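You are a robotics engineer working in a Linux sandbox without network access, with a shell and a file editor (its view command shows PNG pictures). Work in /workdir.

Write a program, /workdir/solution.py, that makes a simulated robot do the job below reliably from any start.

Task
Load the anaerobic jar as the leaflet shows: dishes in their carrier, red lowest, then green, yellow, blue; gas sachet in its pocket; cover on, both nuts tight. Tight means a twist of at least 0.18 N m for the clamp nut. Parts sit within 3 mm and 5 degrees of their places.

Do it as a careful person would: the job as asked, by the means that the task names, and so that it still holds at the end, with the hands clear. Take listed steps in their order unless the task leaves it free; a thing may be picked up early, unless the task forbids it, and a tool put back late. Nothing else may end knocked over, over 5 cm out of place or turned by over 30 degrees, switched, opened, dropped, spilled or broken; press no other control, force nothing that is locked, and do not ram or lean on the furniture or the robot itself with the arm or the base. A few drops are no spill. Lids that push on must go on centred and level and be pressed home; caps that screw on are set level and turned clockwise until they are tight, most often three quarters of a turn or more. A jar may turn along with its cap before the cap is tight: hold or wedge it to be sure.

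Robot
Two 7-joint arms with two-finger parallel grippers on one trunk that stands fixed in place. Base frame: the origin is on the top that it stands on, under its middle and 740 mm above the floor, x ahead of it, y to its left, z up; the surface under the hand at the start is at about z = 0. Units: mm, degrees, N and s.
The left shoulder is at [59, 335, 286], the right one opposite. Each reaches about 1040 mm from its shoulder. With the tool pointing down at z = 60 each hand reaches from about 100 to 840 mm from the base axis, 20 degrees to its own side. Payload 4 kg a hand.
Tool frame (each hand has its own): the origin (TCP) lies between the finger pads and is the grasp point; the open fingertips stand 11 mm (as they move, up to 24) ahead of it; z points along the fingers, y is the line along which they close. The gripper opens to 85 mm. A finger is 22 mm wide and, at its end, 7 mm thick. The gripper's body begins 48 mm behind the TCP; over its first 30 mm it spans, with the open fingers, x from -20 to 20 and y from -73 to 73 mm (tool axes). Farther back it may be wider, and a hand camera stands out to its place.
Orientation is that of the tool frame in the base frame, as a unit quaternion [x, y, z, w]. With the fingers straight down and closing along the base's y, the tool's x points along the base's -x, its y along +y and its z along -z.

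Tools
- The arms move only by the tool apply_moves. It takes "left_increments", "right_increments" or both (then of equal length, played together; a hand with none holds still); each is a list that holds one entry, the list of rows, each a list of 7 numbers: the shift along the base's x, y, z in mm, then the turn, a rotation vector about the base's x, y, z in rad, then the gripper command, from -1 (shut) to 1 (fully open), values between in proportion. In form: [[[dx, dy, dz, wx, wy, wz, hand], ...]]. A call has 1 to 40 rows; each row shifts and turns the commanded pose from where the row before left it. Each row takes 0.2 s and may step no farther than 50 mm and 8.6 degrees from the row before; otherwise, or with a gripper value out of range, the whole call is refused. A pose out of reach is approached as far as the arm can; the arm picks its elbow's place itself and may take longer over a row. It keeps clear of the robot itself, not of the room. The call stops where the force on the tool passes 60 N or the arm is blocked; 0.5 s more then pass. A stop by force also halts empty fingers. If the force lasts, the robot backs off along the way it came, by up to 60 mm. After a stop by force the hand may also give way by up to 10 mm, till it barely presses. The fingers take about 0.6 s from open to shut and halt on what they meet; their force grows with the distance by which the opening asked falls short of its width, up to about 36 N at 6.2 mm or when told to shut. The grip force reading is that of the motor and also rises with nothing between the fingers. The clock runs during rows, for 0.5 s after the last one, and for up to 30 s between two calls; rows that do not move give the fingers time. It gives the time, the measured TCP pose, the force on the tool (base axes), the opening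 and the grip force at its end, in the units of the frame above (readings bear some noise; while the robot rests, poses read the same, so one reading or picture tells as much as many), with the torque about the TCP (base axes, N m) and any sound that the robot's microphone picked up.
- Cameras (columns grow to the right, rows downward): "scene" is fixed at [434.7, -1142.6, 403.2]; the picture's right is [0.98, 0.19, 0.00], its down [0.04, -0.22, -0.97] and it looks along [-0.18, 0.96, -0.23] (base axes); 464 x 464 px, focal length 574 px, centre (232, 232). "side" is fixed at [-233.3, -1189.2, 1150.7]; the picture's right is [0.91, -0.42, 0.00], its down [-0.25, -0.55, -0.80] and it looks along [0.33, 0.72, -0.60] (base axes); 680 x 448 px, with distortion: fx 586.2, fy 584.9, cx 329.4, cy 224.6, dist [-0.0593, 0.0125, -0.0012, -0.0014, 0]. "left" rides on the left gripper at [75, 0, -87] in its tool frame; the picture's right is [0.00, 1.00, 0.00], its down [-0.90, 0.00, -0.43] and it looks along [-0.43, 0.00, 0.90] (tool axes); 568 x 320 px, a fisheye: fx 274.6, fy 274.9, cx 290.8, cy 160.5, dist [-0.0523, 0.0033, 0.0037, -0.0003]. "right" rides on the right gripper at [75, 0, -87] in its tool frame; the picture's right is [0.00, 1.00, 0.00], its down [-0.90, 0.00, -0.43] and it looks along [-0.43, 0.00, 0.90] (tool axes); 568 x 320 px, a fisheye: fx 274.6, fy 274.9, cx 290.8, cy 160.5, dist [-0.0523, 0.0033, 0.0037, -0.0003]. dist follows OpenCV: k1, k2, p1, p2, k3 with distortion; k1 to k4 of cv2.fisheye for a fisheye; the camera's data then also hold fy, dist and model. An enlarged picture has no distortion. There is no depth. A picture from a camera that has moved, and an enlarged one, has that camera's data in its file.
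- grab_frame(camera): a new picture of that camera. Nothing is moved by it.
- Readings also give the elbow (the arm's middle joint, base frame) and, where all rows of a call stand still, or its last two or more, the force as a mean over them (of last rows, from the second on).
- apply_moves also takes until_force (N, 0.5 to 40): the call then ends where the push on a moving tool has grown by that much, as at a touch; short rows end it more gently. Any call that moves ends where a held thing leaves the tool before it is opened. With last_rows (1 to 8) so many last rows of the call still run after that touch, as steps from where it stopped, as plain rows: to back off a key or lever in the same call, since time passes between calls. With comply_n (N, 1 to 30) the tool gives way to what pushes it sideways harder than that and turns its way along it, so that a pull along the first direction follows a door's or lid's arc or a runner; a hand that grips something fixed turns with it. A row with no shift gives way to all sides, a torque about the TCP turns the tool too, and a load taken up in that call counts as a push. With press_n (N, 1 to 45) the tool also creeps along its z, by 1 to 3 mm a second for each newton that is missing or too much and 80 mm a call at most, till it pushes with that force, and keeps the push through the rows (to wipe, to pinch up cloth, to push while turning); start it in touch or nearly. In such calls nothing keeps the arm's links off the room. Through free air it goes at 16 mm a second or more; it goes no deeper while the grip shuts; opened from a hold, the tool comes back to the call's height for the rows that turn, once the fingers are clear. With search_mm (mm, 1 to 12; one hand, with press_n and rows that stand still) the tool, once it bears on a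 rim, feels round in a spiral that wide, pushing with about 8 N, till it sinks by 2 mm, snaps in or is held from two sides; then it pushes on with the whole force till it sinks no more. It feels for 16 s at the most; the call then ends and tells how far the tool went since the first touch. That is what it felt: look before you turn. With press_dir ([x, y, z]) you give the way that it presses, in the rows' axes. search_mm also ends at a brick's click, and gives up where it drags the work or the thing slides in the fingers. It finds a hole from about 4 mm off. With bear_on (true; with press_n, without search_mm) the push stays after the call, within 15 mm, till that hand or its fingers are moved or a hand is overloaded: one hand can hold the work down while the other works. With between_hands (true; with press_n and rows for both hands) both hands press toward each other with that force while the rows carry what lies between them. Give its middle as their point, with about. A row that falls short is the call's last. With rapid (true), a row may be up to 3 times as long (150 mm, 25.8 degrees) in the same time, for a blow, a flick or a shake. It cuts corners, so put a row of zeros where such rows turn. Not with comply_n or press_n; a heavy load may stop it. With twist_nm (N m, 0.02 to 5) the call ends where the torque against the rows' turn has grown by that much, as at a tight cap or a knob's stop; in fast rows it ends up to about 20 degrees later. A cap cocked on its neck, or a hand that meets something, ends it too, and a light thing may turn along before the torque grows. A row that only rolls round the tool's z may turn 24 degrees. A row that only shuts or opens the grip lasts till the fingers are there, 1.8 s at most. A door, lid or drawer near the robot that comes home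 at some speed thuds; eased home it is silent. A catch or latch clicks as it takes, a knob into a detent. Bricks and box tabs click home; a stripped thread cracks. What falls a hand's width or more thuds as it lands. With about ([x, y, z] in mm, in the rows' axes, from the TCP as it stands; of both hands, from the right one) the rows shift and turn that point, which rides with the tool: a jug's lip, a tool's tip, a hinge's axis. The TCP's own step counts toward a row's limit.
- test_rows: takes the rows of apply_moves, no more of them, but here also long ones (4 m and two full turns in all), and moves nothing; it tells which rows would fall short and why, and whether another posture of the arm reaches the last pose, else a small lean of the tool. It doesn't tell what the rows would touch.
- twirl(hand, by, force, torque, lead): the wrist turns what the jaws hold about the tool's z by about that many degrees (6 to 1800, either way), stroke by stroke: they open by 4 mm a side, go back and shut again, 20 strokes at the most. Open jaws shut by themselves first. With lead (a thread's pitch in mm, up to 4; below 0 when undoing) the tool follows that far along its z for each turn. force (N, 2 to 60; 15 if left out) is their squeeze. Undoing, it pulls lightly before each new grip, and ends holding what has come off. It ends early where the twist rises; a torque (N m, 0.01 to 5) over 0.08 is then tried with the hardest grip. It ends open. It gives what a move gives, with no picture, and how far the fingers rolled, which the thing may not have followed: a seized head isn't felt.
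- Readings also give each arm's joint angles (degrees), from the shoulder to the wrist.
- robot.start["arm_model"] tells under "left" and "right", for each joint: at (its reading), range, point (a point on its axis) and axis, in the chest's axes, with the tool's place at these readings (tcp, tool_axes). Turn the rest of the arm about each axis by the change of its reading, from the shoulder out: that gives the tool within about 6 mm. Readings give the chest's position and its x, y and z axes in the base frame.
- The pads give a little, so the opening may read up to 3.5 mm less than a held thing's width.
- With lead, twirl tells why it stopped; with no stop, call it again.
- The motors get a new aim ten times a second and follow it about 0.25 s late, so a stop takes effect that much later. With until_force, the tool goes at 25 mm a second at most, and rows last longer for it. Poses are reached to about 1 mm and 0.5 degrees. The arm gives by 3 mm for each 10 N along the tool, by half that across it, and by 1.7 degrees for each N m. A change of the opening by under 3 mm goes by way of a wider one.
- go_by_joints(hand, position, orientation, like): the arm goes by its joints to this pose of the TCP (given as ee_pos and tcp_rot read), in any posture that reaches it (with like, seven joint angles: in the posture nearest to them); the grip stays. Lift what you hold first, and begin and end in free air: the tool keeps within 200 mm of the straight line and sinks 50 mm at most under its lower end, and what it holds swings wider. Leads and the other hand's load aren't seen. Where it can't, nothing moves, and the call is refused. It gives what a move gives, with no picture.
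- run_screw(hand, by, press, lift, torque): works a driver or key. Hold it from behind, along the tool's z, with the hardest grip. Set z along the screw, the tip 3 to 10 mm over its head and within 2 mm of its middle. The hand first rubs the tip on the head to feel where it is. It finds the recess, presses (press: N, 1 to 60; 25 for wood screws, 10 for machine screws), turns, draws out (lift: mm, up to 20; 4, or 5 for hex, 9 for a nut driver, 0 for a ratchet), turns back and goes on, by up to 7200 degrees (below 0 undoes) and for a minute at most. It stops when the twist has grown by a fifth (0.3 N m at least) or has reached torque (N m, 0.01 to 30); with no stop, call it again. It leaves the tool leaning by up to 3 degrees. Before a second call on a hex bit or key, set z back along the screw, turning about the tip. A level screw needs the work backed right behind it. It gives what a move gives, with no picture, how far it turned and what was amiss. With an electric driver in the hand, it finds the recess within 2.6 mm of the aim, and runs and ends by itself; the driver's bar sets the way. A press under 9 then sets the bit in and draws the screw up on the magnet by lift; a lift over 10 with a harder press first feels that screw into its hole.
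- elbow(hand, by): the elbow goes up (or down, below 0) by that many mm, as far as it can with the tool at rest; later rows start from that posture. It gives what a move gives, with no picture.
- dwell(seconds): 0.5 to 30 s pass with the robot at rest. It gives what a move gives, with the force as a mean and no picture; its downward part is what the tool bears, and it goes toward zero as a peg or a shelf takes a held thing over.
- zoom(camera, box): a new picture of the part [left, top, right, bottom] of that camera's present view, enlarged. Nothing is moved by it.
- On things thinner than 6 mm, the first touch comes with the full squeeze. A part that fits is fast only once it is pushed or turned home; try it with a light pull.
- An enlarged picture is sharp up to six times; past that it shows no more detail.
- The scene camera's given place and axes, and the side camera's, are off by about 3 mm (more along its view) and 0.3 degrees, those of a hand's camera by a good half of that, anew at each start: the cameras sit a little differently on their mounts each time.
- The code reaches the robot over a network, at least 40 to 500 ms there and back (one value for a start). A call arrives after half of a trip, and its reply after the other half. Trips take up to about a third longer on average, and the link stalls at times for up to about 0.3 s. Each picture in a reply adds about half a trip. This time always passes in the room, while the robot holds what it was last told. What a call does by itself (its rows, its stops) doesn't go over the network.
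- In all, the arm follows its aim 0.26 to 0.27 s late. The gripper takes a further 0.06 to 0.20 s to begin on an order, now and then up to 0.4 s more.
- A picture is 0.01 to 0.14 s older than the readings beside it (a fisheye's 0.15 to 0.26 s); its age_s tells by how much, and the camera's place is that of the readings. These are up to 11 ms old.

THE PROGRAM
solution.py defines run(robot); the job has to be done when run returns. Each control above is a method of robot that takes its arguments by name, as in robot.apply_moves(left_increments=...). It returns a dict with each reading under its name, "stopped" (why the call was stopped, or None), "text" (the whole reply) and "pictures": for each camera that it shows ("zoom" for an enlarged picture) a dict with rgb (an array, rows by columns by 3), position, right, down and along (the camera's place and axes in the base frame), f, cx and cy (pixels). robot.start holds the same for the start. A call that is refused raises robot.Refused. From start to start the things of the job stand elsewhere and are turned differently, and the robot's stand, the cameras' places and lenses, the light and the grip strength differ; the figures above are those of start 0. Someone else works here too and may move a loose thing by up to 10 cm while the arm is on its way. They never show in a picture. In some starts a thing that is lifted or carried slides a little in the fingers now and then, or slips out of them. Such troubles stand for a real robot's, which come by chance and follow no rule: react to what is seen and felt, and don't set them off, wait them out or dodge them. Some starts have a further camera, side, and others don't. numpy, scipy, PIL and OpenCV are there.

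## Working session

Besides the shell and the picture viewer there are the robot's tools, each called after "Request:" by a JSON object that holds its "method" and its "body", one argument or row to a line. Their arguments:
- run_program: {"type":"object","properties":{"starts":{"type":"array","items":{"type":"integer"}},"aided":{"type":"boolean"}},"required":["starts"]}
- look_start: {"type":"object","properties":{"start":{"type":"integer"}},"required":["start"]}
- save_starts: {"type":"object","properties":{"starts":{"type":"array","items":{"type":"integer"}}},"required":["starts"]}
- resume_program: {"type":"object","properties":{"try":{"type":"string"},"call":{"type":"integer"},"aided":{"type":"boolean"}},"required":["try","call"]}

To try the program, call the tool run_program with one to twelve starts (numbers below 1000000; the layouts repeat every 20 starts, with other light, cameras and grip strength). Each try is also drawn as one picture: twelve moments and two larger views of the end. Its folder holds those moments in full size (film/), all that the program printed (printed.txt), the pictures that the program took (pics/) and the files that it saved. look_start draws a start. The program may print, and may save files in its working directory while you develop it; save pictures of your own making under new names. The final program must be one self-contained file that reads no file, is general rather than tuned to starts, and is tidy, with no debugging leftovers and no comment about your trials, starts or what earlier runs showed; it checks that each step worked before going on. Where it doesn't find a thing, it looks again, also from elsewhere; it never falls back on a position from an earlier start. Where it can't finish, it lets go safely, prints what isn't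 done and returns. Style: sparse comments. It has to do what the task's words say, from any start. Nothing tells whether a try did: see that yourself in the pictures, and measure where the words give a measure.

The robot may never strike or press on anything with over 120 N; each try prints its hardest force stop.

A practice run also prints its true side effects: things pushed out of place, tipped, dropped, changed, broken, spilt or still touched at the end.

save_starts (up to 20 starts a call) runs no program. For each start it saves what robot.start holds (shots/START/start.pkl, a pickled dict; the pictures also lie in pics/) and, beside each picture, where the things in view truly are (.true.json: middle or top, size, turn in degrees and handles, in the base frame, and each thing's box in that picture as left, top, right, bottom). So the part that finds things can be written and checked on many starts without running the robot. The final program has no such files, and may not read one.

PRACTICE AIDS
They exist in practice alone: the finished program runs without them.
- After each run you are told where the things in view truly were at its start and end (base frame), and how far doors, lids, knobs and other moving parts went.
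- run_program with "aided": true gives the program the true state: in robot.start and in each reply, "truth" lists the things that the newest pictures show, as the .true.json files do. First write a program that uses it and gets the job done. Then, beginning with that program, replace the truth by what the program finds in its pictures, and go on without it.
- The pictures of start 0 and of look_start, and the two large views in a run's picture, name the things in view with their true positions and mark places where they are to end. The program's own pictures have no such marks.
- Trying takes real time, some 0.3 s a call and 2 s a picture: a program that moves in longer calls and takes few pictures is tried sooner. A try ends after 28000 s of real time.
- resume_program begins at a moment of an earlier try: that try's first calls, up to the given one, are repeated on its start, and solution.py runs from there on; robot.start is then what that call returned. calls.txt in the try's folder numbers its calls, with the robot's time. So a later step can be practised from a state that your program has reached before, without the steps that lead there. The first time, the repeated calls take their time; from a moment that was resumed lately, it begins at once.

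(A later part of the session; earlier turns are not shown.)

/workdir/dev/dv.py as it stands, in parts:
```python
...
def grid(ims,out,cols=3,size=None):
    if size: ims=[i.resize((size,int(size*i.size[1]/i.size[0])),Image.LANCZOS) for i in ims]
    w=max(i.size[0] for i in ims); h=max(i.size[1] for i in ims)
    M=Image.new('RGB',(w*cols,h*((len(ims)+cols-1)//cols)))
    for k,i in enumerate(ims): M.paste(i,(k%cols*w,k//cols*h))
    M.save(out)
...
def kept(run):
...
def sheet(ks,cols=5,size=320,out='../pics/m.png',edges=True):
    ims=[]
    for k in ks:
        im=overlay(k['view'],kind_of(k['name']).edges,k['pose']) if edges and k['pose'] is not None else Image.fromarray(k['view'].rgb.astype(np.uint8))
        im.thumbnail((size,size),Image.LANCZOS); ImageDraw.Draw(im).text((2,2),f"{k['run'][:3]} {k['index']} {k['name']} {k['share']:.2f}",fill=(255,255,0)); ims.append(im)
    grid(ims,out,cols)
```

```bash
cd /workdir/runs/010_start3; cat log.txt | cut -c1-220
```

```text
[6 13s] left at [348.1, -42.5, 221.4, 90.0, 0.16] err [0.1, -0.07, -0.82] elbow off [102.43, 61.78, -27.69] [22.7, 34.6, -48.6, 87.6, 27.1, 70.1, 14.4]
[7 13s] match jar pic 1 [347.88, -30.81, 2.41, -171.74, 0.0] share 0.98 [0.98, 0.71, 0.59] was [348.0, -30.0, 0.0, -172.0, 0.0]
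[9 19s] left at [337.2, -22.9, 222.7, -30.27, 0.58] err [-0.03, 0.88, 0.48] elbow off [197.16, 87.11, -95.46] [10.5, 47.4, -79.2, 91.2, 47.2, 81.8, 116.2]
[10 19s] match jar pic 2 [348.65, -29.64, 2.5, -171.71, 0.0] share 0.95 [0.95, 0.6, 0.61] was [347.88, -30.81, 0.0, -171.74, 0.0]
[12 28s] left at [358.9, -23.4, 223.9, -149.73, 0.26] err [0.13, 0.38, 1.68] elbow off [38.6, 29.15, -2.22] [37.0, 26.7, -19.0, 89.3, 9.3, 65.8, -88.1]
[13 28s] match jar pic 3 [349.2, -30.91, 2.39, -171.57, 0.0] share 0.91 [0.9, 0.91, 0.22] was [348.65, -29.64, 0.0, -171.71, 0.0]
[13 28s] calibrated left [-0.67, -0.27, 2.24, 0.12, -0.01, 0.01] [348.59, -30.45, 0.0, -171.71, 0.0] 0.97
[17 38s] right at [348.4, -18.0, 221.9, -90.16, 0.26] err [-0.17, 0.02, -0.32] elbow off [30.29, -27.11, -3.87] [33.7, 22.0, -18.5, 96.8, 7.6, 62.6, 35.5]
[18 38s] match jar pic 4 [346.47, -30.6, -3.2, -171.61, 0.0] share 0.88 [0.88, 0.73, 0.42] was [348.59, -30.45, 0.0, -171.71, 0.0]
[20 44s] right at [337.6, -37.4, 222.0, 30.13, 0.36] err [-0.23, -0.72, -0.22] elbow off [83.41, -63.75, -17.52] [12.3, 24.8, -47.5, 100.7, 20.1, 63.1, 143.8]
[21 44s] match jar pic 5 [349.83, -31.82, -3.26, -171.84, 0.0] share 0.85 [0.85, 0.85, 0.42] was [346.47, -30.6, 0.0, -171.61, 0.0]
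[23 52s] right at [359.4, -37.4, 222.1, 150.34, 0.46] err [0.04, -0.75, -0.12] elbow off [-3.53, -0.95, 2.24] [47.9, 19.5, 5.2, 99.2, -2.2, 61.1, -71.6]
[24 52s] match jar pic 6 [349.68, -28.34, -3.47, -171.67, 0.0] share 0.92 [0.92, 0.39, 0.26] was [349.83, -31.82, 0.0, -171.84, 0.0]
[24 52s] calibrated right [1.49, 1.94, -3.12, 0.18, 0.15, 0.04] [348.67, -30.31, 0.0, -171.68, 0.0] 0.94
[26 56s] right at [138.2, -25.1, 174.5, 150.34, 0.32] err [-1.13, 0.63, 0.28] elbow off [12.17, 1.1, -0.48] [72.8, 11.8, -3.3, 121.0, 1.2, 47.4, -106.5]
[27 56s] match carrier pic 7 [138.39, -24.94, 0.0, 129.96, 0.0] share 0.87 [0.87, 0.6, 0.43] was [137.7, -24.8, 0.0, 130.0, 0.0]
[31 66s] left at [374.1, 309.0, 175.4, 90.08, 0.11] err [0.05, 0.35, 1.18] elbow off [-0.33, 20.55, 2.39] [-4.9, 11.9, -9.8, 121.0, 2.6, 47.3, 83.4]
[32 66s] match red dish pic 8 [373.78, 325.43, 0.0, -114.45, 0.0] share 0.71 [0.71, 0.46, 0.67] was [374.0, 326.0, 0.0, -109.0, 0.0]
[32 66s] plan red dish 0.85 ('left', 0, array([[  0.91030108,  -0.41394679,  -0.        , 379.23906449],
       [ -0.41394679,  -0.91030108,   0.        , 322.94311464],
       [ -0.        ,   0.        ,  -1.        ,  23.7864566 ],
       [  0.        ,   0.        ,   0.        ,   1.        ]]), array([[ -0.76644551,  -0.64230933,   0.        , 133.79271345],
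       [ -0.64230933,   0.76644551,   0.        , -28.7926445 ],
       [ -0.        ,   0.        ,  -1.        ,  25.7864566 ],
       [  0.        ,   0.        ,   0.        ,   1.        ]]))
[34 71s] left at [379.3, 323.0, 68.5, 155.29, 0.16] err [0.06, 0.06, -0.29] elbow off [-2.11, 4.52, 1.66] [1.9, 26.3, 1.1, 128.8, -1.0, 24.9, 24.7]
[35 71s] match red dish pic 9 [373.14, 326.56, 0.0, -109.49, 0.0] share 0.71 [0.62, 0.71, 0.51] was [373.78, 325.43, 0.0, -114.45, 0.0]
[38 76s] grip at [378.7, 325.1, 24.3, 160.55, 0.0] err [-0.1, 0.54, 0.51] [0.0, 0.0, -0.04]
[39 78s] closed 56.2 [-0.3, 0.2, -0.7] 33.9 [379.1, 324.9, 24.5, 160.55, 0.0]
[42 86s] left at [179.2, 8.7, 174.0, 40.24, 0.23] err [0.36, -0.3, -0.22] elbow off [65.77, 21.15, -5.0] [40.7, 18.6, -36.2, 116.0, 14.4, 49.5, 55.0]
[43 86s] match carrier pic 10 [138.19, -25.16, 0.0, 129.8, 0.0] share 0.84 [0.84, 0.54, 0.37] was [138.39, -24.94, 0.0, 129.96, 0.0]
[44 86s] in hand red dish pic 11 moved [-0.06, 1.31, 0.36] [0.21, -0.63, -0.86] share 0.64
[46 90s] left at [138.5, -24.3, 136.9, 39.73, 0.41] err [-0.32, 0.33, 0.4] elbow off [78.37, 14.35, -9.01] [52.5, 25.0, -32.6, 115.6, 18.4, 44.7, 44.3]
[48 94s]   lower 71.0 off [0.15, -0.39, 70.1] [0.11, 0.04, 0.07] [-0.3, 0.5, 0.1] 56.2
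[49 96s]   lower 65.5 off [-0.25, 0.81, 65.5] [0.11, 0.04, 0.11] [0.0, 0.2, -0.6] 56.2
[50 98s]   lower 57.0 off [-0.55, -0.19, 56.8] [0.11, 0.04, 0.11] [-0.4, -0.1, -0.3] 56.2
[51 102s]   lower 3 off [-0.55, -0.59, 4.6] [0.04, -0.11, -0.4] [-1.1, 0.3, -0.5] 56.2
[52 104s]    STOP apply_moves stopped in row 6 (left hand): the force on the tool changed by as much as was asked; the commanded pose now lies on the row's line, as far along as the tool got
[52 104s]   lower -2.5 off [-0.25, -0.29, 0.8] [0.0, 0.0, -0.4] [-0.3, -0.3, 0.6] 56.2
[52 104s] left 0.8
[56 110s] left at [137.2, -27.0, 174.1, 69.89, 0.23] err [-0.34, -0.08, -0.12] elbow off [59.17, 9.0, -5.91] [55.6, 20.2, -28.3, 112.0, 12.0, 50.9, 20.1]
[57 110s] match carrier pic 12 [137.53, -25.31, 0.0, 129.26, 0.0] share 0.83 [0.83, 0.71, 0.65] was [138.19, -25.16, 0.0, 129.8, 0.0]
[57 110s] match red dish pic 12 [138.52, -25.74, 2.7, 130.08, 0.0] share 0.76 [0.64, 0.76, 0.6] was [137.4, -25.62, 2.7, 129.04, 0.0]
[57 110s] seated red dish [-0.95, -0.5, 2.7, 0.82, 0.0]
[59 114s] left at [258.6, 147.9, 174.5, 69.89, 0.36] err [0.56, 0.19, 0.28] elbow off [17.99, 19.25, -3.62] [20.9, 7.6, -23.5, 127.5, 4.2, 46.0, 62.9]
[60 114s] match green dish pic 13 [264.45, 162.6, 0.0, -3.45, 0.0] share 0.91 [0.91, 0.73, 0.49] was [264.0, 164.0, 0.0, -3.0, 0.0]
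[60 114s] plan green dish 0.55 ('left', 0, array([[  0.06022299,   0.99818495,  -0.        , 264.81177317],
       [  0.99818495,  -0.06022299,  -0.        , 168.59059105],
       [ -0.        ,   0.        ,  -1.        ,  23.7864566 ],
       [  0.        ,   0.        ,   0.        ,   1.        ]]), array([[ -0.77425861,  -0.63286934,   0.        , 132.88429349],
       [ -0.63286934,   0.77425861,   0.        , -29.11165935],
       [ -0.        ,   0.        ,  -1.        ,  40.7864566 ],
       [  0.        ,   0.        ,   0.        ,   1.        ]]))
[62 123s] left at [265.0, 167.6, 68.6, -93.56, 0.49] err [0.19, -0.99, -0.19] elbow off [7.48, 8.76, 0.69] [36.4, 22.4, -1.8, 138.4, 1.2, 19.6, -125.6]
[63 123s] match green dish pic 14 [264.2, 164.13, 0.0, -2.8, 0.0] share 0.83 [0.83, 0.56, 0.47] was [264.45, 162.6, 0.0, -3.45, 0.0]
[66 128s] grip at [263.7, 170.9, 23.6, -92.75, 0.11] err [-0.79, 0.78, -0.19] [0.08, 0.08, -0.04]
[67 130s] closed 56.4 [0.4, 0.3, -0.2] 33.7 [264.2, 170.5, 23.9, -92.75, 0.11]
[70 140s] left at [177.6, 8.7, 173.6, 39.26, 0.41] err [-0.8, 0.33, -0.62] elbow off [86.32, 25.69, -12.93] [34.2, 21.0, -45.8, 116.0, 19.7, 50.7, 49.9]
[71 140s] match carrier pic 15 [137.81, -25.27, 0.0, 129.92, 0.0] share 0.84 [0.84, 0.64, 0.69] was [137.53, -25.31, 0.0, 129.26, 0.0]
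[72 140s] in hand green dish pic 16 moved [-0.01, 1.8, 0.67] [2.88, -1.29, -0.83] share 0.53
[74 145s] left at [139.0, -25.1, 136.6, 39.77, 0.36] err [0.72, -0.26, 0.7] elbow off [106.32, 17.29, -19.26] [46.0, 27.4, -42.0, 115.5, 24.9, 46.0, 37.8]
[76 149s]   lower 56.0 off [0.99, -0.46, 56.7] [0.09, 0.45, 0.23] [0.0, -0.1, -0.1] 56.4
[77 150s]   lower 50.5 off [-0.41, -0.46, 49.5] [-0.33, -0.07, -0.28] [0.0, -1.2, -0.1] 56.4
[78 152s]   lower 42.0 off [0.69, 0.84, 41.6] [0.03, -0.06, 0.08] [-0.2, -0.3, -0.3] 56.4
[79 155s]   lower 3 off [-0.11, -0.36, 2.5] [0.03, -0.06, 0.08] [0.3, -0.2, 0.1] 56.4
[80 157s]    STOP apply_moves stopped in row 6 (left hand): the force on the tool changed by as much as was asked; the commanded pose now lies on the row's line, as far along as the tool got
[80 157s]   lower -2.5 off [-0.51, -0.46, 0.9] [0.03, -0.06, 0.08] [0.1, 0.1, 2.2] 56.4
[80 157s] left 0.9
[84 164s] left at [137.3, -27.1, 174.4, 70.05, 0.16] err [0.14, -0.06, 0.18] elbow off [76.99, 9.36, -7.3] [49.7, 21.8, -36.7, 111.8, 16.6, 51.7, 15.0]
[85 164s] match carrier pic 17 [137.64, -25.25, 0.0, 129.29, 0.0] share 0.7 [0.7, 0.64, 0.53] was [137.81, -25.27, 0.0, 129.92, 0.0]
[85 164s] match green dish pic 17 [137.17, -27.76, 17.89, 133.87, 0.07] share 0.67 [0.65, 0.67, 0.59] was [137.1, -25.73, 17.89, 129.21, 0.07]
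[85 164s] seated green dish [-1.64, 1.95, 17.89, 4.58, 0.07]
[87 173s] left at [78.5, 110.9, 174.0, 129.84, 0.32] err [-0.25, -0.15, -0.22] elbow off [7.57, -0.83, -2.64] [51.9, 0.8, -33.3, 134.5, 1.1, 44.9, -35.7]
[88 173s] match yellow dish pic 18 [25.43, 173.58, 0.0, 38.15, 0.0] share 0.83 [0.83, 0.72, 0.52] was [25.0, 175.0, 0.0, 38.0, 0.0]
[88 173s] plan yellow dish 0.58 ('right', 0, array([[  0.61766752,  -0.78643934,  -0.        ,  21.71911425],
       [ -0.78643934,  -0.61766752,   0.        , 178.29893088],
       [ -0.        ,   0.        ,  -1.        ,  23.7864566 ],
       [  0.        ,   0.        ,   0.        ,   1.        ]]), array([[  0.7739604 ,   0.63323401,  -0.        , 132.99251392],
       [  0.63323401,  -0.7739604 ,  -0.        , -29.05342633],
       [ -0.        ,   0.        ,  -1.        ,  55.7864566 ],
       [  0.        ,   0.        ,   0.        ,   1.        ]]))
[92 185s] right at [21.8, 177.6, 69.8, 128.2, 0.0] err [0.08, -0.7, 1.01] elbow off [-66.56, -4.48, -8.35] [108.6, 43.5, 23.6, 92.4, -21.5, 48.5, -128.2]
[93 185s] match yellow dish pic 19 [25.3, 174.21, 0.0, 38.28, 0.0] share 0.81 [0.81, 0.69, 0.58] was [25.43, 173.58, 0.0, 38.15, 0.0]
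[96 190s] grip at [21.6, 178.9, 24.2, 128.2, 0.0] err [0.01, -0.01, 0.41] [0.0, 0.0, 0.08]
[97 192s] closed 56.2 [-1.0, -0.5, -0.4] 33.7 [21.5, 179.0, 24.5, 128.41, 0.0]
[101 204s] right at [118.7, -74.8, 174.4, -110.68, 0.16] err [-0.37, -0.12, 0.18] elbow off [10.29, -3.77, -2.17] [67.0, 5.5, -10.6, 129.3, 1.5, 45.2, -9.3]
[102 204s] match carrier pic 20 [137.67, -24.92, 0.0, 129.63, 0.0] share 0.87 [0.87, 0.64, 0.5] was [137.64, -25.25, 0.0, 129.29, 0.0]
[103 204s] in hand yellow dish pic 21 moved [-0.6, -1.03, -0.2] [-3.88, 0.49, 0.4] share 1.0
[105 209s] right at [139.2, -24.5, 136.4, -140.12, 0.26] err [0.85, -0.13, -0.1] elbow off [13.96, -1.02, -1.09] [72.1, 16.4, -3.5, 124.4, 1.3, 39.4, -36.6]
[107 212s]   lower 41.0 off [-0.16, 0.14, 40.7] [-0.11, -0.04, 0.34] [-0.5, -0.7, -1.0] 56.2
[108 214s]   lower 35.5 off [-0.26, 0.24, 35.7] [-0.04, 0.11, -0.13] [-0.7, 0.0, -1.2] 56.2
[109 216s]   lower 27.0 off [0.84, 0.04, 27.0] [-0.04, 0.11, -0.13] [-0.4, -0.4, 1.0] 56.2
[110 218s]   lower 3 off [-0.66, 0.24, 3.4] [0.33, -0.25, -0.13] [0.7, 0.6, -0.2] 56.2
[111 220s]    STOP apply_moves stopped in row 5 (right hand): the force on the tool changed by as much as was asked; the commanded pose now lies on the row's line, as far along as the tool got
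[111 220s]   lower -2.5 off [0.04, -0.06, 1.1] [0.22, -0.28, 0.34] [0.5, 0.7, 0.2] 56.2
[111 220s] left 1.1
[115 226s] right at [139.3, -23.6, 174.2, -140.59, 0.26] err [0.18, 0.13, -0.02] elbow off [10.26, -2.67, -1.66] [71.7, 12.1, -4.0, 120.8, 0.9, 47.3, -36.8]
[116 226s] match carrier pic 22 [137.97, -25.02, 0.0, 130.15, 0.0] share 0.85 [0.85, 0.64, 0.56] was [137.67, -24.92, 0.0, 129.63, 0.0]
[116 226s] match yellow dish pic 22 [138.28, -25.33, 33.1, 129.57, 0.11] share 0.83 [0.83, 0.65, 0.61] was [137.91, -25.06, 33.1, 129.81, 0.11]
[116 226s] seated yellow dish [-0.44, -0.04, 33.1, -0.58, 0.11]
[118 230s] right at [275.9, -181.1, 174.5, -140.38, 0.23] err [0.35, -0.13, 0.28] elbow off [2.34, 0.85, -1.37] [42.1, 5.1, 8.1, 129.5, -0.8, 45.5, 6.1]
[119 230s] match blue dish pic 23 [214.2, -233.64, 0.0, -67.05, 0.0] share 0.66 [0.54, 0.66, 0.56] was [211.0, -234.0, 0.0, -66.0, 0.0]
[119 230s] plan blue dish 0.88 ('left', 0, array([[   0.92087632,    0.38985486,   -0.        ,  219.72185851],
       [   0.38985486,   -0.92087632,   -0.        , -231.29684114],
       [  -0.        ,    0.        ,   -1.        ,   23.7864566 ],
       [   0.        ,    0.        ,    0.        ,    1.        ]]), array([[ -0.76434734,  -0.64480473,   0.        , 133.38048117],
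       [ -0.64480473,   0.76434734,   0.        , -28.88546561],
       [ -0.        ,   0.        ,  -1.        ,  70.7864566 ],
       [  0.        ,   0.        ,   0.        ,   1.        ]]))
[123 242s] left at [219.6, -230.8, 68.5, -156.93, 0.0] err [-0.12, 0.5, -0.29] elbow off [-61.8, -18.13, -10.35] [86.4, 51.6, 24.2, 74.8, -22.2, 58.2, -81.8]
[124 242s] match blue dish pic 24 [211.86, -233.88, 0.0, -64.74, 0.0] share 0.66 [0.47, 0.66, 0.43] was [214.2, -233.64, 0.0, -67.05, 0.0]
[127 246s] grip at [217.3, -231.9, 23.4, -154.93, 0.11] err [0.02, -0.58, -0.39] [-0.11, -0.03, 0.19]
[128 248s] closed 56.3 [-0.1, -0.5, -0.9] 33.8 [217.4, -231.8, 23.9, -154.59, 0.23]
[131 257s] left at [178.3, 8.4, 173.3, 40.35, 0.47] err [-0.17, -0.29, -0.92] elbow off [26.17, 6.63, -2.4] [58.5, 16.0, -13.4, 116.1, 4.6, 49.0, 65.1]
[132 257s] match carrier pic 25 [137.52, -25.37, 0.0, 129.92, 0.0] share 0.82 [0.82, 0.75, 0.66] was [137.97, -25.02, 0.0, 130.15, 0.0]
[133 257s] in hand blue dish pic 26 moved [-0.14, 0.6, -0.45] [2.63, -0.57, 0.09] share 0.63
[135 262s] left at [138.8, -24.5, 136.6, 39.99, 0.26] err [0.37, 0.25, 0.7] elbow off [36.62, 8.25, -3.29] [66.2, 22.1, -14.5, 116.1, 8.1, 42.9, 54.3]
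[137 265s]   lower 26.0 off [-0.67, 0.14, 26.0] [0.06, 0.17, 0.08] [-0.2, 0.3, -0.9] 56.3
[138 267s]   lower 20.5 off [0.13, -0.16, 20.4] [-0.3, -0.2, 0.08] [-0.2, -0.1, -0.4] 56.3
[139 269s]   lower 12.0 off [0.73, -0.16, 11.6] [-0.05, 0.13, -0.06] [-0.2, 0.3, 0.4] 56.3
[140 270s]   lower 3 off [-0.67, 0.14, 3.2] [-0.05, 0.13, 0.08] [-0.8, 0.3, -0.1] 56.3
[141 272s]    STOP apply_moves stopped in row 6 (left hand): the force on the tool changed by as much as was asked; the commanded pose now lies on the row's line, as far along as the tool got
[141 272s]   lower -2.5 off [-0.57, 0.14, 0.6] [0.06, 0.17, -0.06] [0.8, 0.4, 1.3] 56.3
[141 272s] left 0.6
[145 279s] left at [137.0, -27.0, 174.4, 70.05, 0.32] err [0.12, 0.14, 0.18] elbow off [20.68, 1.91, -2.7] [69.7, 17.9, -9.7, 112.6, 3.4, 49.9, 28.8]
[146 279s] match carrier pic 27 [137.75, -21.41, 0.0, 129.21, 0.0] share 0.46 [0.38, 0.46, 0.4] was [137.52, -25.37, 0.0, 129.92, 0.0]
[148 282s] left at [138.6, -27.6, 174.6, 130.46, 0.16] err [-0.13, -0.79, 0.38] elbow off [-2.06, 0.63, -1.78] [80.8, 17.5, 4.4, 112.8, -1.8, 50.0, -25.8]
[149 282s] match carrier pic 28 [137.58, -25.23, 0.0, 129.71, 0.0] share 0.75 [0.41, 0.75, 0.35] was [137.52, -25.37, 0.0, 129.92, 0.0]
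[149 282s] match blue dish pic 28 [138.66, -24.77, 47.57, 128.35, 0.4] share 0.76 [0.76, 0.71, 0.53] was [137.08, -25.15, 47.57, 129.77, 0.4]
[149 282s] seated blue dish [-0.33, -1.13, 47.57, -1.35, 0.4]
[151 285s] left at [139.2, -26.8, 173.5, 130.46, 0.16] err [0.4, -0.14, -0.72] elbow off [-2.07, 0.52, -1.81] [80.7, 17.5, 4.4, 113.0, -1.8, 49.8, -25.6]
[152 285s] match carrier pic 29 [139.8, -27.98, 0.0, 127.08, 0.0] share 0.58 [0.58, 0.54, 0.37] was [137.58, -25.23, 0.0, 129.71, 0.0]
[152 285s] plan carrier 0.9 ('left', 0, array([[  0.60294103,  -0.79778575,  -0.        , 111.87697356],
       [ -0.79778575,  -0.60294103,   0.        , -49.08630567],
       [ -0.        ,   0.        ,  -1.        , 106.49965217],
       [  0.        ,   0.        ,   0.        ,   1.        ]]), array([[  0.98946284,   0.14478703,  -0.        , 351.68418465],
       [  0.14478703,  -0.98946284,  -0.        , -50.89070345],
       [ -0.        ,   0.        ,  -1.        , 113.49965217],
       [  0.        ,   0.        ,   0.        ,   1.        ]]))
[154 290s] left at [111.5, -48.3, 152.1, 126.92, 0.11] err [-0.38, 0.79, 0.6] elbow off [0.72, 2.82, -2.08] [84.0, 21.3, 2.4, 112.2, -1.0, 46.5, -28.0]
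[155 290s] match carrier pic 30 [137.56, -25.04, 0.0, 129.17, 0.0] share 0.63 [0.63, 0.4, 0.52] was [139.8, -27.98, 0.0, 127.08, 0.0]
[158 294s] grip at [111.0, -47.1, 106.1, 129.18, 0.36] err [0.58, 0.04, -0.4] [-0.25, -0.26, -0.01]
[159 296s] closed 10.9 [-0.6, 0.4, -0.2] 33.8 [111.0, -47.2, 106.1, 129.18, 0.36]
[162 302s] left at [307.7, -13.2, 258.6, 158.44, 0.26] err [0.53, 0.47, -0.5] elbow off [-17.33, -10.56, -2.62] [64.7, 18.3, 14.7, 94.0, -5.2, 68.5, -27.2]
[163 302s] match jar pic 31 [348.86, -30.49, 0.0, -171.78, 0.0] share 0.98 [0.98, 0.6, 0.27] was [348.67, -30.31, 0.0, -171.68, 0.0]
[164 302s] in hand carrier pic 32 moved [-0.61, 0.29, 3.1] [-1.14, -1.34, -1.73] share 0.62
[166 306s] left at [352.1, -51.4, 254.4, -171.85, 0.47] err [-0.13, -0.47, 0.3] elbow off [-33.89, -27.17, -0.87] [66.6, 26.4, 22.5, 83.5, -10.7, 72.3, -51.2]
[167 312s]   lower 15 off [-0.23, -0.17, 13.7] [0.05, -0.1, 0.08] [0.2, -0.5, -2.0] 10.9
[168 313s]   lower 9.5 off [0.67, 0.23, 9.6] [0.05, -0.1, 0.08] [0.5, -0.3, -1.7] 10.9
[169 316s]   lower 1 off [-0.03, -0.17, 1.8] [-0.21, 0.34, 0.09] [-0.1, -0.8, -0.5] 10.9
[170 317s]    STOP apply_moves stopped in row 4 (left hand): the force on the tool changed by as much as was asked; the commanded pose now lies on the row's line, as far along as the tool got
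[170 317s]   lower -2.5 off [0.07, -0.37, 0.9] [-0.2, 0.23, 0.09] [-0.1, -0.3, 0.2] 10.9
[170 317s] left 0.9
[174 323s] left at [360.7, -29.0, 222.1, -171.85, 0.11] err [-0.47, -0.3, -0.12] elbow off [-29.4, -23.01, -4.55] [63.7, 26.3, 20.8, 89.8, -10.0, 65.6, -49.0]
[175 323s] match jar pic 33 [348.38, -30.43, 0.0, -171.74, 0.0] share 0.91 [0.91, 0.91, 0.25] was [348.86, -30.49, 0.0, -171.78, 0.0]
[175 323s] match carrier pic 33 [347.35, -16.88, 7.8, -167.68, 0.16] share 0.52 [0.52, 0.41, 0.45] was [346.54, -16.94, 7.8, -171.71, 0.16]
[175 323s] seated carrier [-0.11, -13.62, 7.8, 0.03, 0.16]
[179 333s] right at [222.3, -338.3, 174.5, -180.0, 0.11] err [-0.12, -0.14, 0.28] elbow off [-0.17, -26.6, -0.18] [14.5, -9.6, 15.1, 143.0, 3.6, 46.3, -2.2]
[180 333s] match sachet pic 34 [169.08, -336.46, 5.0, -95.08, 0.0] share 0.66 [0.65, 0.66, 0.41] was [167.0, -338.0, 5.0, -95.0, 0.0]
[180 333s] plan sachet 0.68 ('right', -28, array([[   0.87947727,   -0.08857379,   -0.46762636,  185.66884352],
       [  -0.07820602,   -0.99606962,    0.04158288, -337.9324907 ],
       [  -0.46947156,    0.        ,   -0.88294759,  108.0371241 ],
       [   0.        ,    0.        ,    0.        ,    1.        ]]), array([[ -0.12690633,   0.9896169 ,   0.06747729, 351.59655925],
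       [  0.87377986,   0.14373031,  -0.46459699, -52.54424537],
       [ -0.46947156,   0.        ,  -0.88294759, 110.0371241 ],
       [  0.        ,   0.        ,   0.        ,   1.        ]]))
[182 337s] right at [186.0, -338.0, 153.1, 174.83, 27.95] err [0.33, -0.07, 0.06] elbow off [2.63, 21.87, 3.02] [10.6, 14.6, 18.7, 134.1, -3.7, 60.2, 6.3]
[183 337s] match sachet pic 35 [168.45, -337.72, 5.0, -95.32, 0.0] share 0.87 [0.87, 0.8, 0.59] was [169.08, -336.46, 5.0, -95.08, 0.0]
[186 342s] grip at [184.3, -339.1, 107.5, 174.8, 28.04] err [-0.73, 0.17, -0.54] [-0.01, -0.04, -0.12]
[187 344s] closed 39.9 [1.0, 0.2, 0.3] 33.3 [184.2, -339.1, 107.6, 174.89, 27.91]
[190 350s] right at [354.4, -76.4, 255.5, 98.3, 28.02] err [-0.37, 0.12, -0.1] elbow off [-8.33, 7.02, 0.03] [32.6, 9.2, 15.6, 114.3, -36.5, 57.3, -78.5]
[191 350s] match jar pic 36 [348.47, -30.61, 0.0, -171.45, 0.0] share 0.72 [0.72, 0.35, 0.28] was [348.38, -30.43, 0.0, -171.74, 0.0]
[192 350s] in hand sachet pic 37 moved [1.14, 0.7, 0.77] [-0.06, 0.07, -0.14] share 0.93
[194 353s] right at [356.8, -85.0, 251.0, 98.91, 28.01] err [0.39, -0.15, 0.4] elbow off [-0.4, 12.63, 1.49] [31.1, 10.2, 16.1, 114.2, -36.7, 58.6, -76.2]
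[195 358s]   lower 61 off [0.59, -0.05, 60.5] [0.27, -0.12, 0.31] [0.0, -0.1, 0.2] 39.9
[196 359s]   lower 55.5 off [-0.61, 0.05, 56.3] [-0.17, 0.22, -0.18] [-0.1, 0.1, -0.4] 39.9
[197 361s]   lower 47 off [0.49, 0.05, 46.7] [0.1, 0.11, 0.04] [-0.9, 0.9, 0.3] 39.9
[198 363s]    STOP apply_moves stopped in row 6 (right hand): the force on the tool changed by as much as was asked; the commanded pose now lies on the row's line, as far along as the tool got
[198 363s]   lower 3 off [0.89, 0.55, 30.8] [0.1, 0.11, 0.04] [-0.1, 0.4, 0.1] 39.9
[198 363s] left 30.8
[202 370s] right at [356.5, -40.6, 222.2, 128.56, 0.11] err [0.26, -0.29, -0.02] elbow off [-18.36, 15.67, -1.59] [56.9, 19.3, 17.0, 100.1, -6.3, 61.5, -89.2]
[203 370s] match jar pic 38 [348.67, -30.55, 0.0, -171.64, 0.0] share 0.81 [0.81, 0.3, 0.27] was [348.47, -30.61, 0.0, -171.45, 0.0]
[203 370s] match sachet pic 38 [355.35, -73.24, 38.2, -171.59, 0.16] share 0.41 [0.41, 0.24, 0.24] was [354.65, -67.38, 38.2, -171.77, 0.16]
[203 370s] seated sachet [-0.57, 37.31, 38.2, -0.13, 0.16]
[205 374s] right at [396.5, -348.7, 219.5, 128.56, 0.32] err [-0.14, -0.32, 0.28] elbow off [5.06, 23.91, 1.65] [20.1, 10.4, 27.5, 113.5, -5.5, 57.6, -41.5]
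[206 374s] match cover pic 39 [378.91, -326.09, 0.0, -56.11, 0.0] share 0.85 [0.84, 0.85, 0.85] was [378.0, -325.0, 0.0, -56.0, 0.0]
[206 374s] plan cover 1.0 ('right', 0, array([[   0.83006617,    0.55766491,   -0.        ,  378.90531677],
       [   0.55766491,   -0.83006617,   -0.        , -326.09162818],
       [  -0.        ,    0.        ,   -1.        ,   37.89780312],
       [   0.        ,    0.        ,    0.        ,    1.        ]]), array([[ -0.1453655 ,   0.98937802,   0.        , 348.66929106],
       [  0.98937802,   0.1453655 ,  -0.        , -30.55104849],
       [ -0.        ,   0.        ,  -1.        , 155.89780312],
       [  0.        ,   0.        ,   0.        ,   1.        ]]))
[208 380s] right at [377.4, -326.0, 83.6, -146.17, 0.0] err [-1.51, 0.09, 0.7] elbow off [-3.12, 18.0, 0.2] [8.9, 23.9, 10.9, 128.5, -9.2, 28.3, 42.9]
[209 380s] match cover pic 40 [378.66, -325.67, 0.0, -56.07, 0.0] share 0.86 [0.86, 0.34, 0.25] was [378.91, -326.09, 0.0, -56.11, 0.0]
[212 385s] grip at [378.5, -325.9, 37.1, -146.28, 0.41] err [-0.16, -0.23, -0.8] [-0.4, 0.12, 0.21]
[213 386s] closed 27.9 [1.4, 0.4, -0.1] 34.4 [378.7, -325.7, 37.4, -146.17, 0.49]
[216 393s] right at [300.9, 28.2, 180.0, 128.41, 0.41] err [-0.45, -0.52, -1.4] elbow off [-83.69, 67.92, -20.59] [88.9, 29.8, 48.2, 101.5, -24.8, 60.2, -83.4]
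[217 393s] match jar pic 41 [349.18, -30.94, 0.0, -172.17, 0.0] share 0.62 [0.62, 0.33, 0.36] was [348.67, -30.55, 0.0, -171.64, 0.0]
[218 393s] in hand cover pic 42 moved [0.06, -0.01, 1.03] [0.3, 0.12, 0.09] share 0.82
[220 397s] right at [349.2, -31.1, 186.0, 97.38, 0.69] err [0.17, -0.13, 0.6] elbow off [-81.61, 99.41, -26.85] [85.2, 29.8, 57.0, 104.3, -27.7, 61.2, -100.5]
[221 398s]   lower 28 off [-0.73, 0.57, 28.0] [-0.23, -0.27, -0.13] [0.1, 0.4, -2.3] 27.9
[222 400s]   lower 22.5 off [0.27, -0.73, 22.9] [0.07, 0.07, 0.35] [0.3, -0.1, -2.0] 27.9
[223 402s]    STOP apply_moves stopped in row 6 (right hand): the force on the tool changed by as much as was asked; the commanded pose now lies on the row's line, as far along as the tool got
[223 402s]   lower 14 off [-0.03, -0.13, 17.3] [0.06, 0.23, -0.13] [-0.4, 0.2, -2.1] 27.9
[223 402s] left 17.3
[227 407s] right at [357.2, -40.9, 223.0, 128.05, 0.41] err [0.39, -0.14, 0.78] elbow off [-62.19, 74.18, -15.26] [79.1, 24.1, 49.4, 100.3, -19.9, 65.2, -75.5]
[228 407s] match jar pic 43 [349.38, -35.08, 0.0, -168.72, 0.0] share 0.14 [0.14, 0.09, 0.12] was [349.18, -30.94, 0.0, -172.17, 0.0]
[230 411s] right at [360.5, -29.1, 221.9, -172.2, 0.36] err [-0.99, 0.14, -0.32] elbow off [-42.9, 46.19, -4.2] [69.0, 22.3, 33.9, 98.5, -14.1, 63.4, -22.9]
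[231 411s] match jar pic 44 [350.16, -24.1, 0.0, -172.22, 0.0] share 0.09 [0.07, 0.09, 0.07] was [349.18, -30.94, 0.0, -172.17, 0.0]
[233 417s] right at [338.3, -26.6, 221.5, -22.26, 0.34] err [0.64, -0.34, -0.72] elbow off [1.22, -4.09, 1.29] [47.7, 18.8, 0.6, 100.3, -0.3, 60.7, 110.8]
[234 417s] match jar pic 45 [348.08, -24.56, 0.0, -170.52, 0.0] share 0.09 [0.09, 0.07, 0.05] was [349.18, -30.94, 0.0, -172.17, 0.0]
Traceback (most recent call last):
  File "solution.py", line 1006, in run
    try: job.work()
         ~~~~~~~~^^
  File "solution.py", line 983, in work
    self.verify(arm, part, scene.jar)
    ~~~~~~~~~~~^^^^^^^^^^^^^^^^^^^^^^
  File "solution.py", line 956, in verify
    _, view = self.find(receiver, [arm], None, 6, 5)
              ~~~~~~~~~^^^^^^^^^^^^^^^^^^^^^^^^^^^^^
  File "solution.py", line 842, in find
    raise Trouble(f"the {part.name} is not where it was")
<run_path>.Trouble: the jar is not where it was
```

```bash
cd /workdir/dev; python3 - <<'EOF'
from dv import *
K=kept(10)
sheet([k for k in K if k['index'] in (8,9,10,11,16,21,26,27,28,29,30,31,32,33,35,36,37,38,41,42) and not (k['index'] in(28,) and k['name']!='carrier') and not (k['index'] in (33,38) and k['name']=='jar')],5,330)
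EOF
```

```text
(no output)
```

View /workdir/pics/m.png

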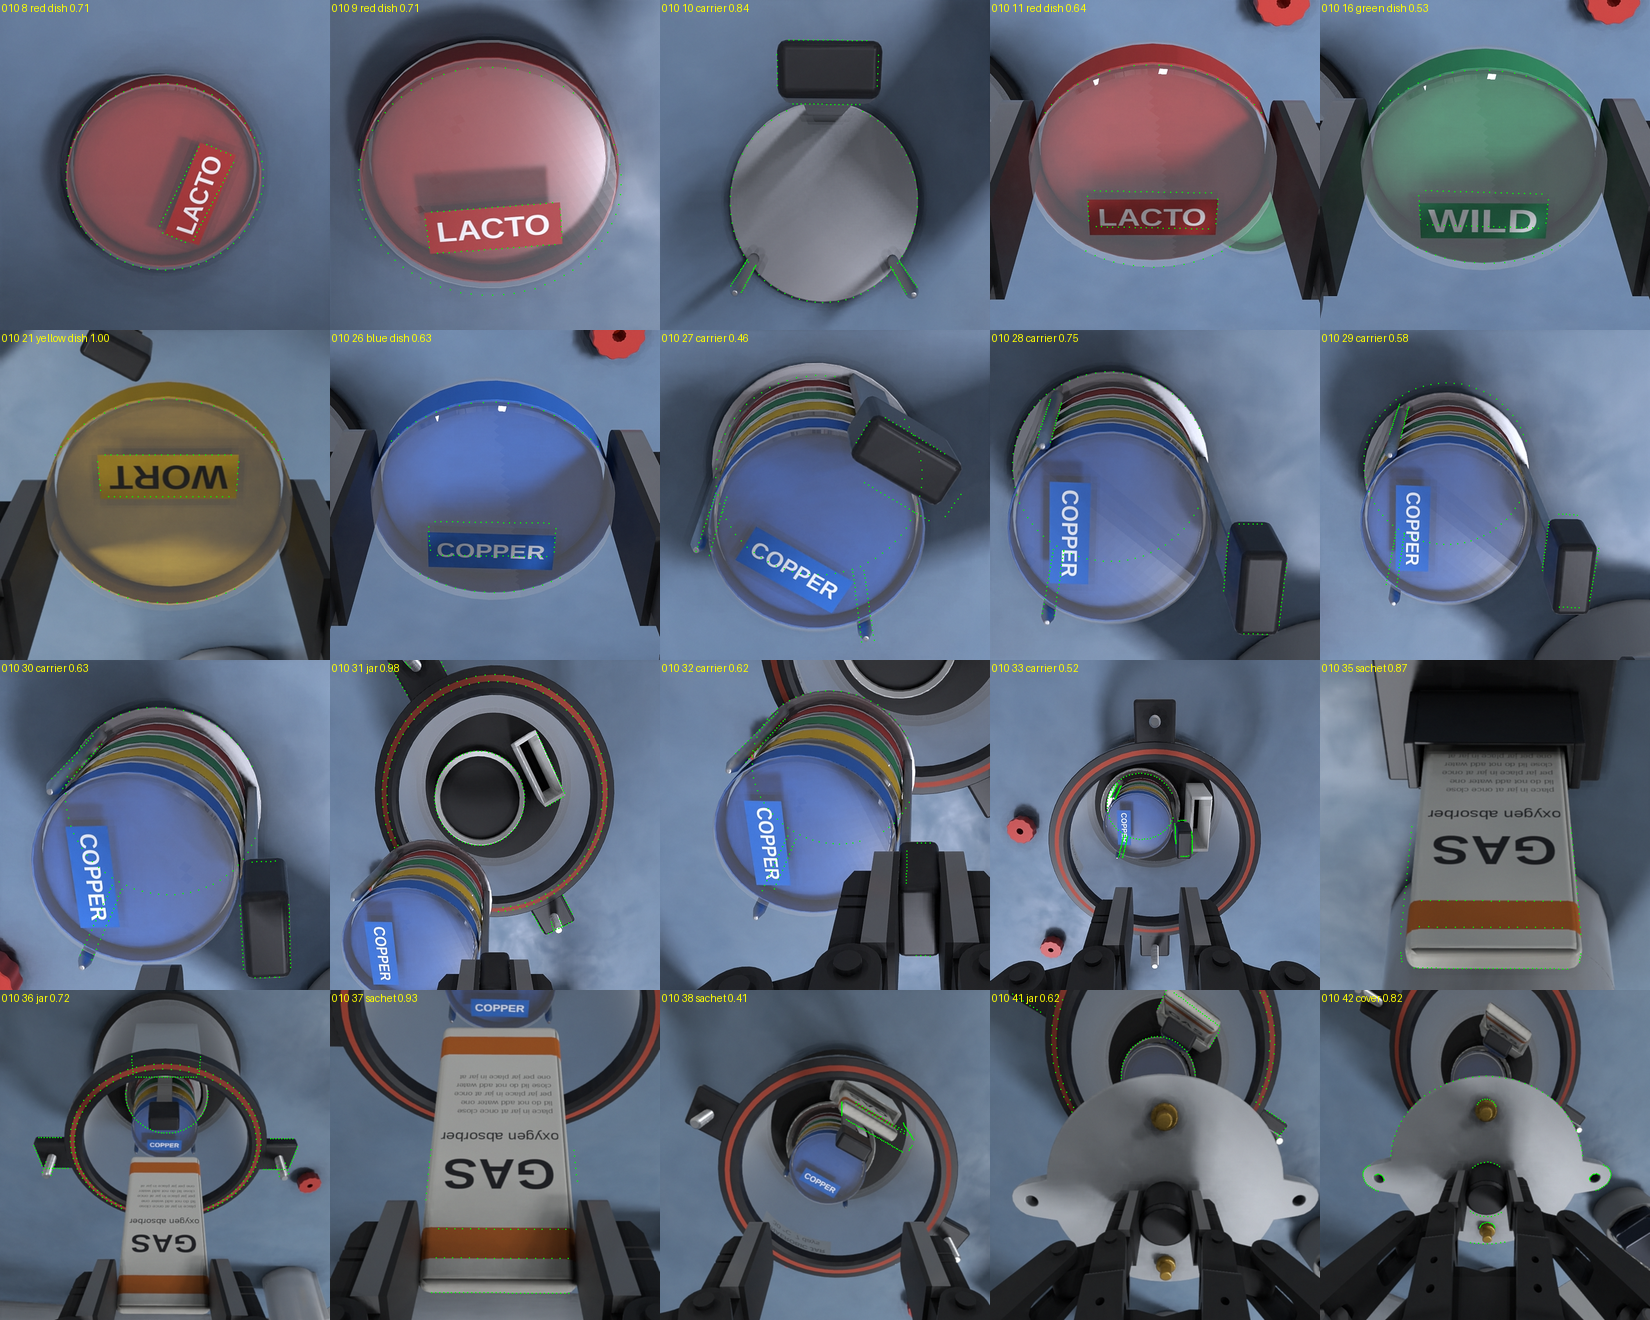

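```bash
cd /workdir/dev; python3 - <<'EOF'
from dv import *
K={k['index']:k for k in kept(10)}
ims=[Image.fromarray(K[i]['view'].rgb.astype(np.uint8)).resize((780,780),Image.BICUBIC) for i in (16,21,14,35)]
grid(ims,'../pics/m.png',2)
EOF
```

```text
(no output)
```

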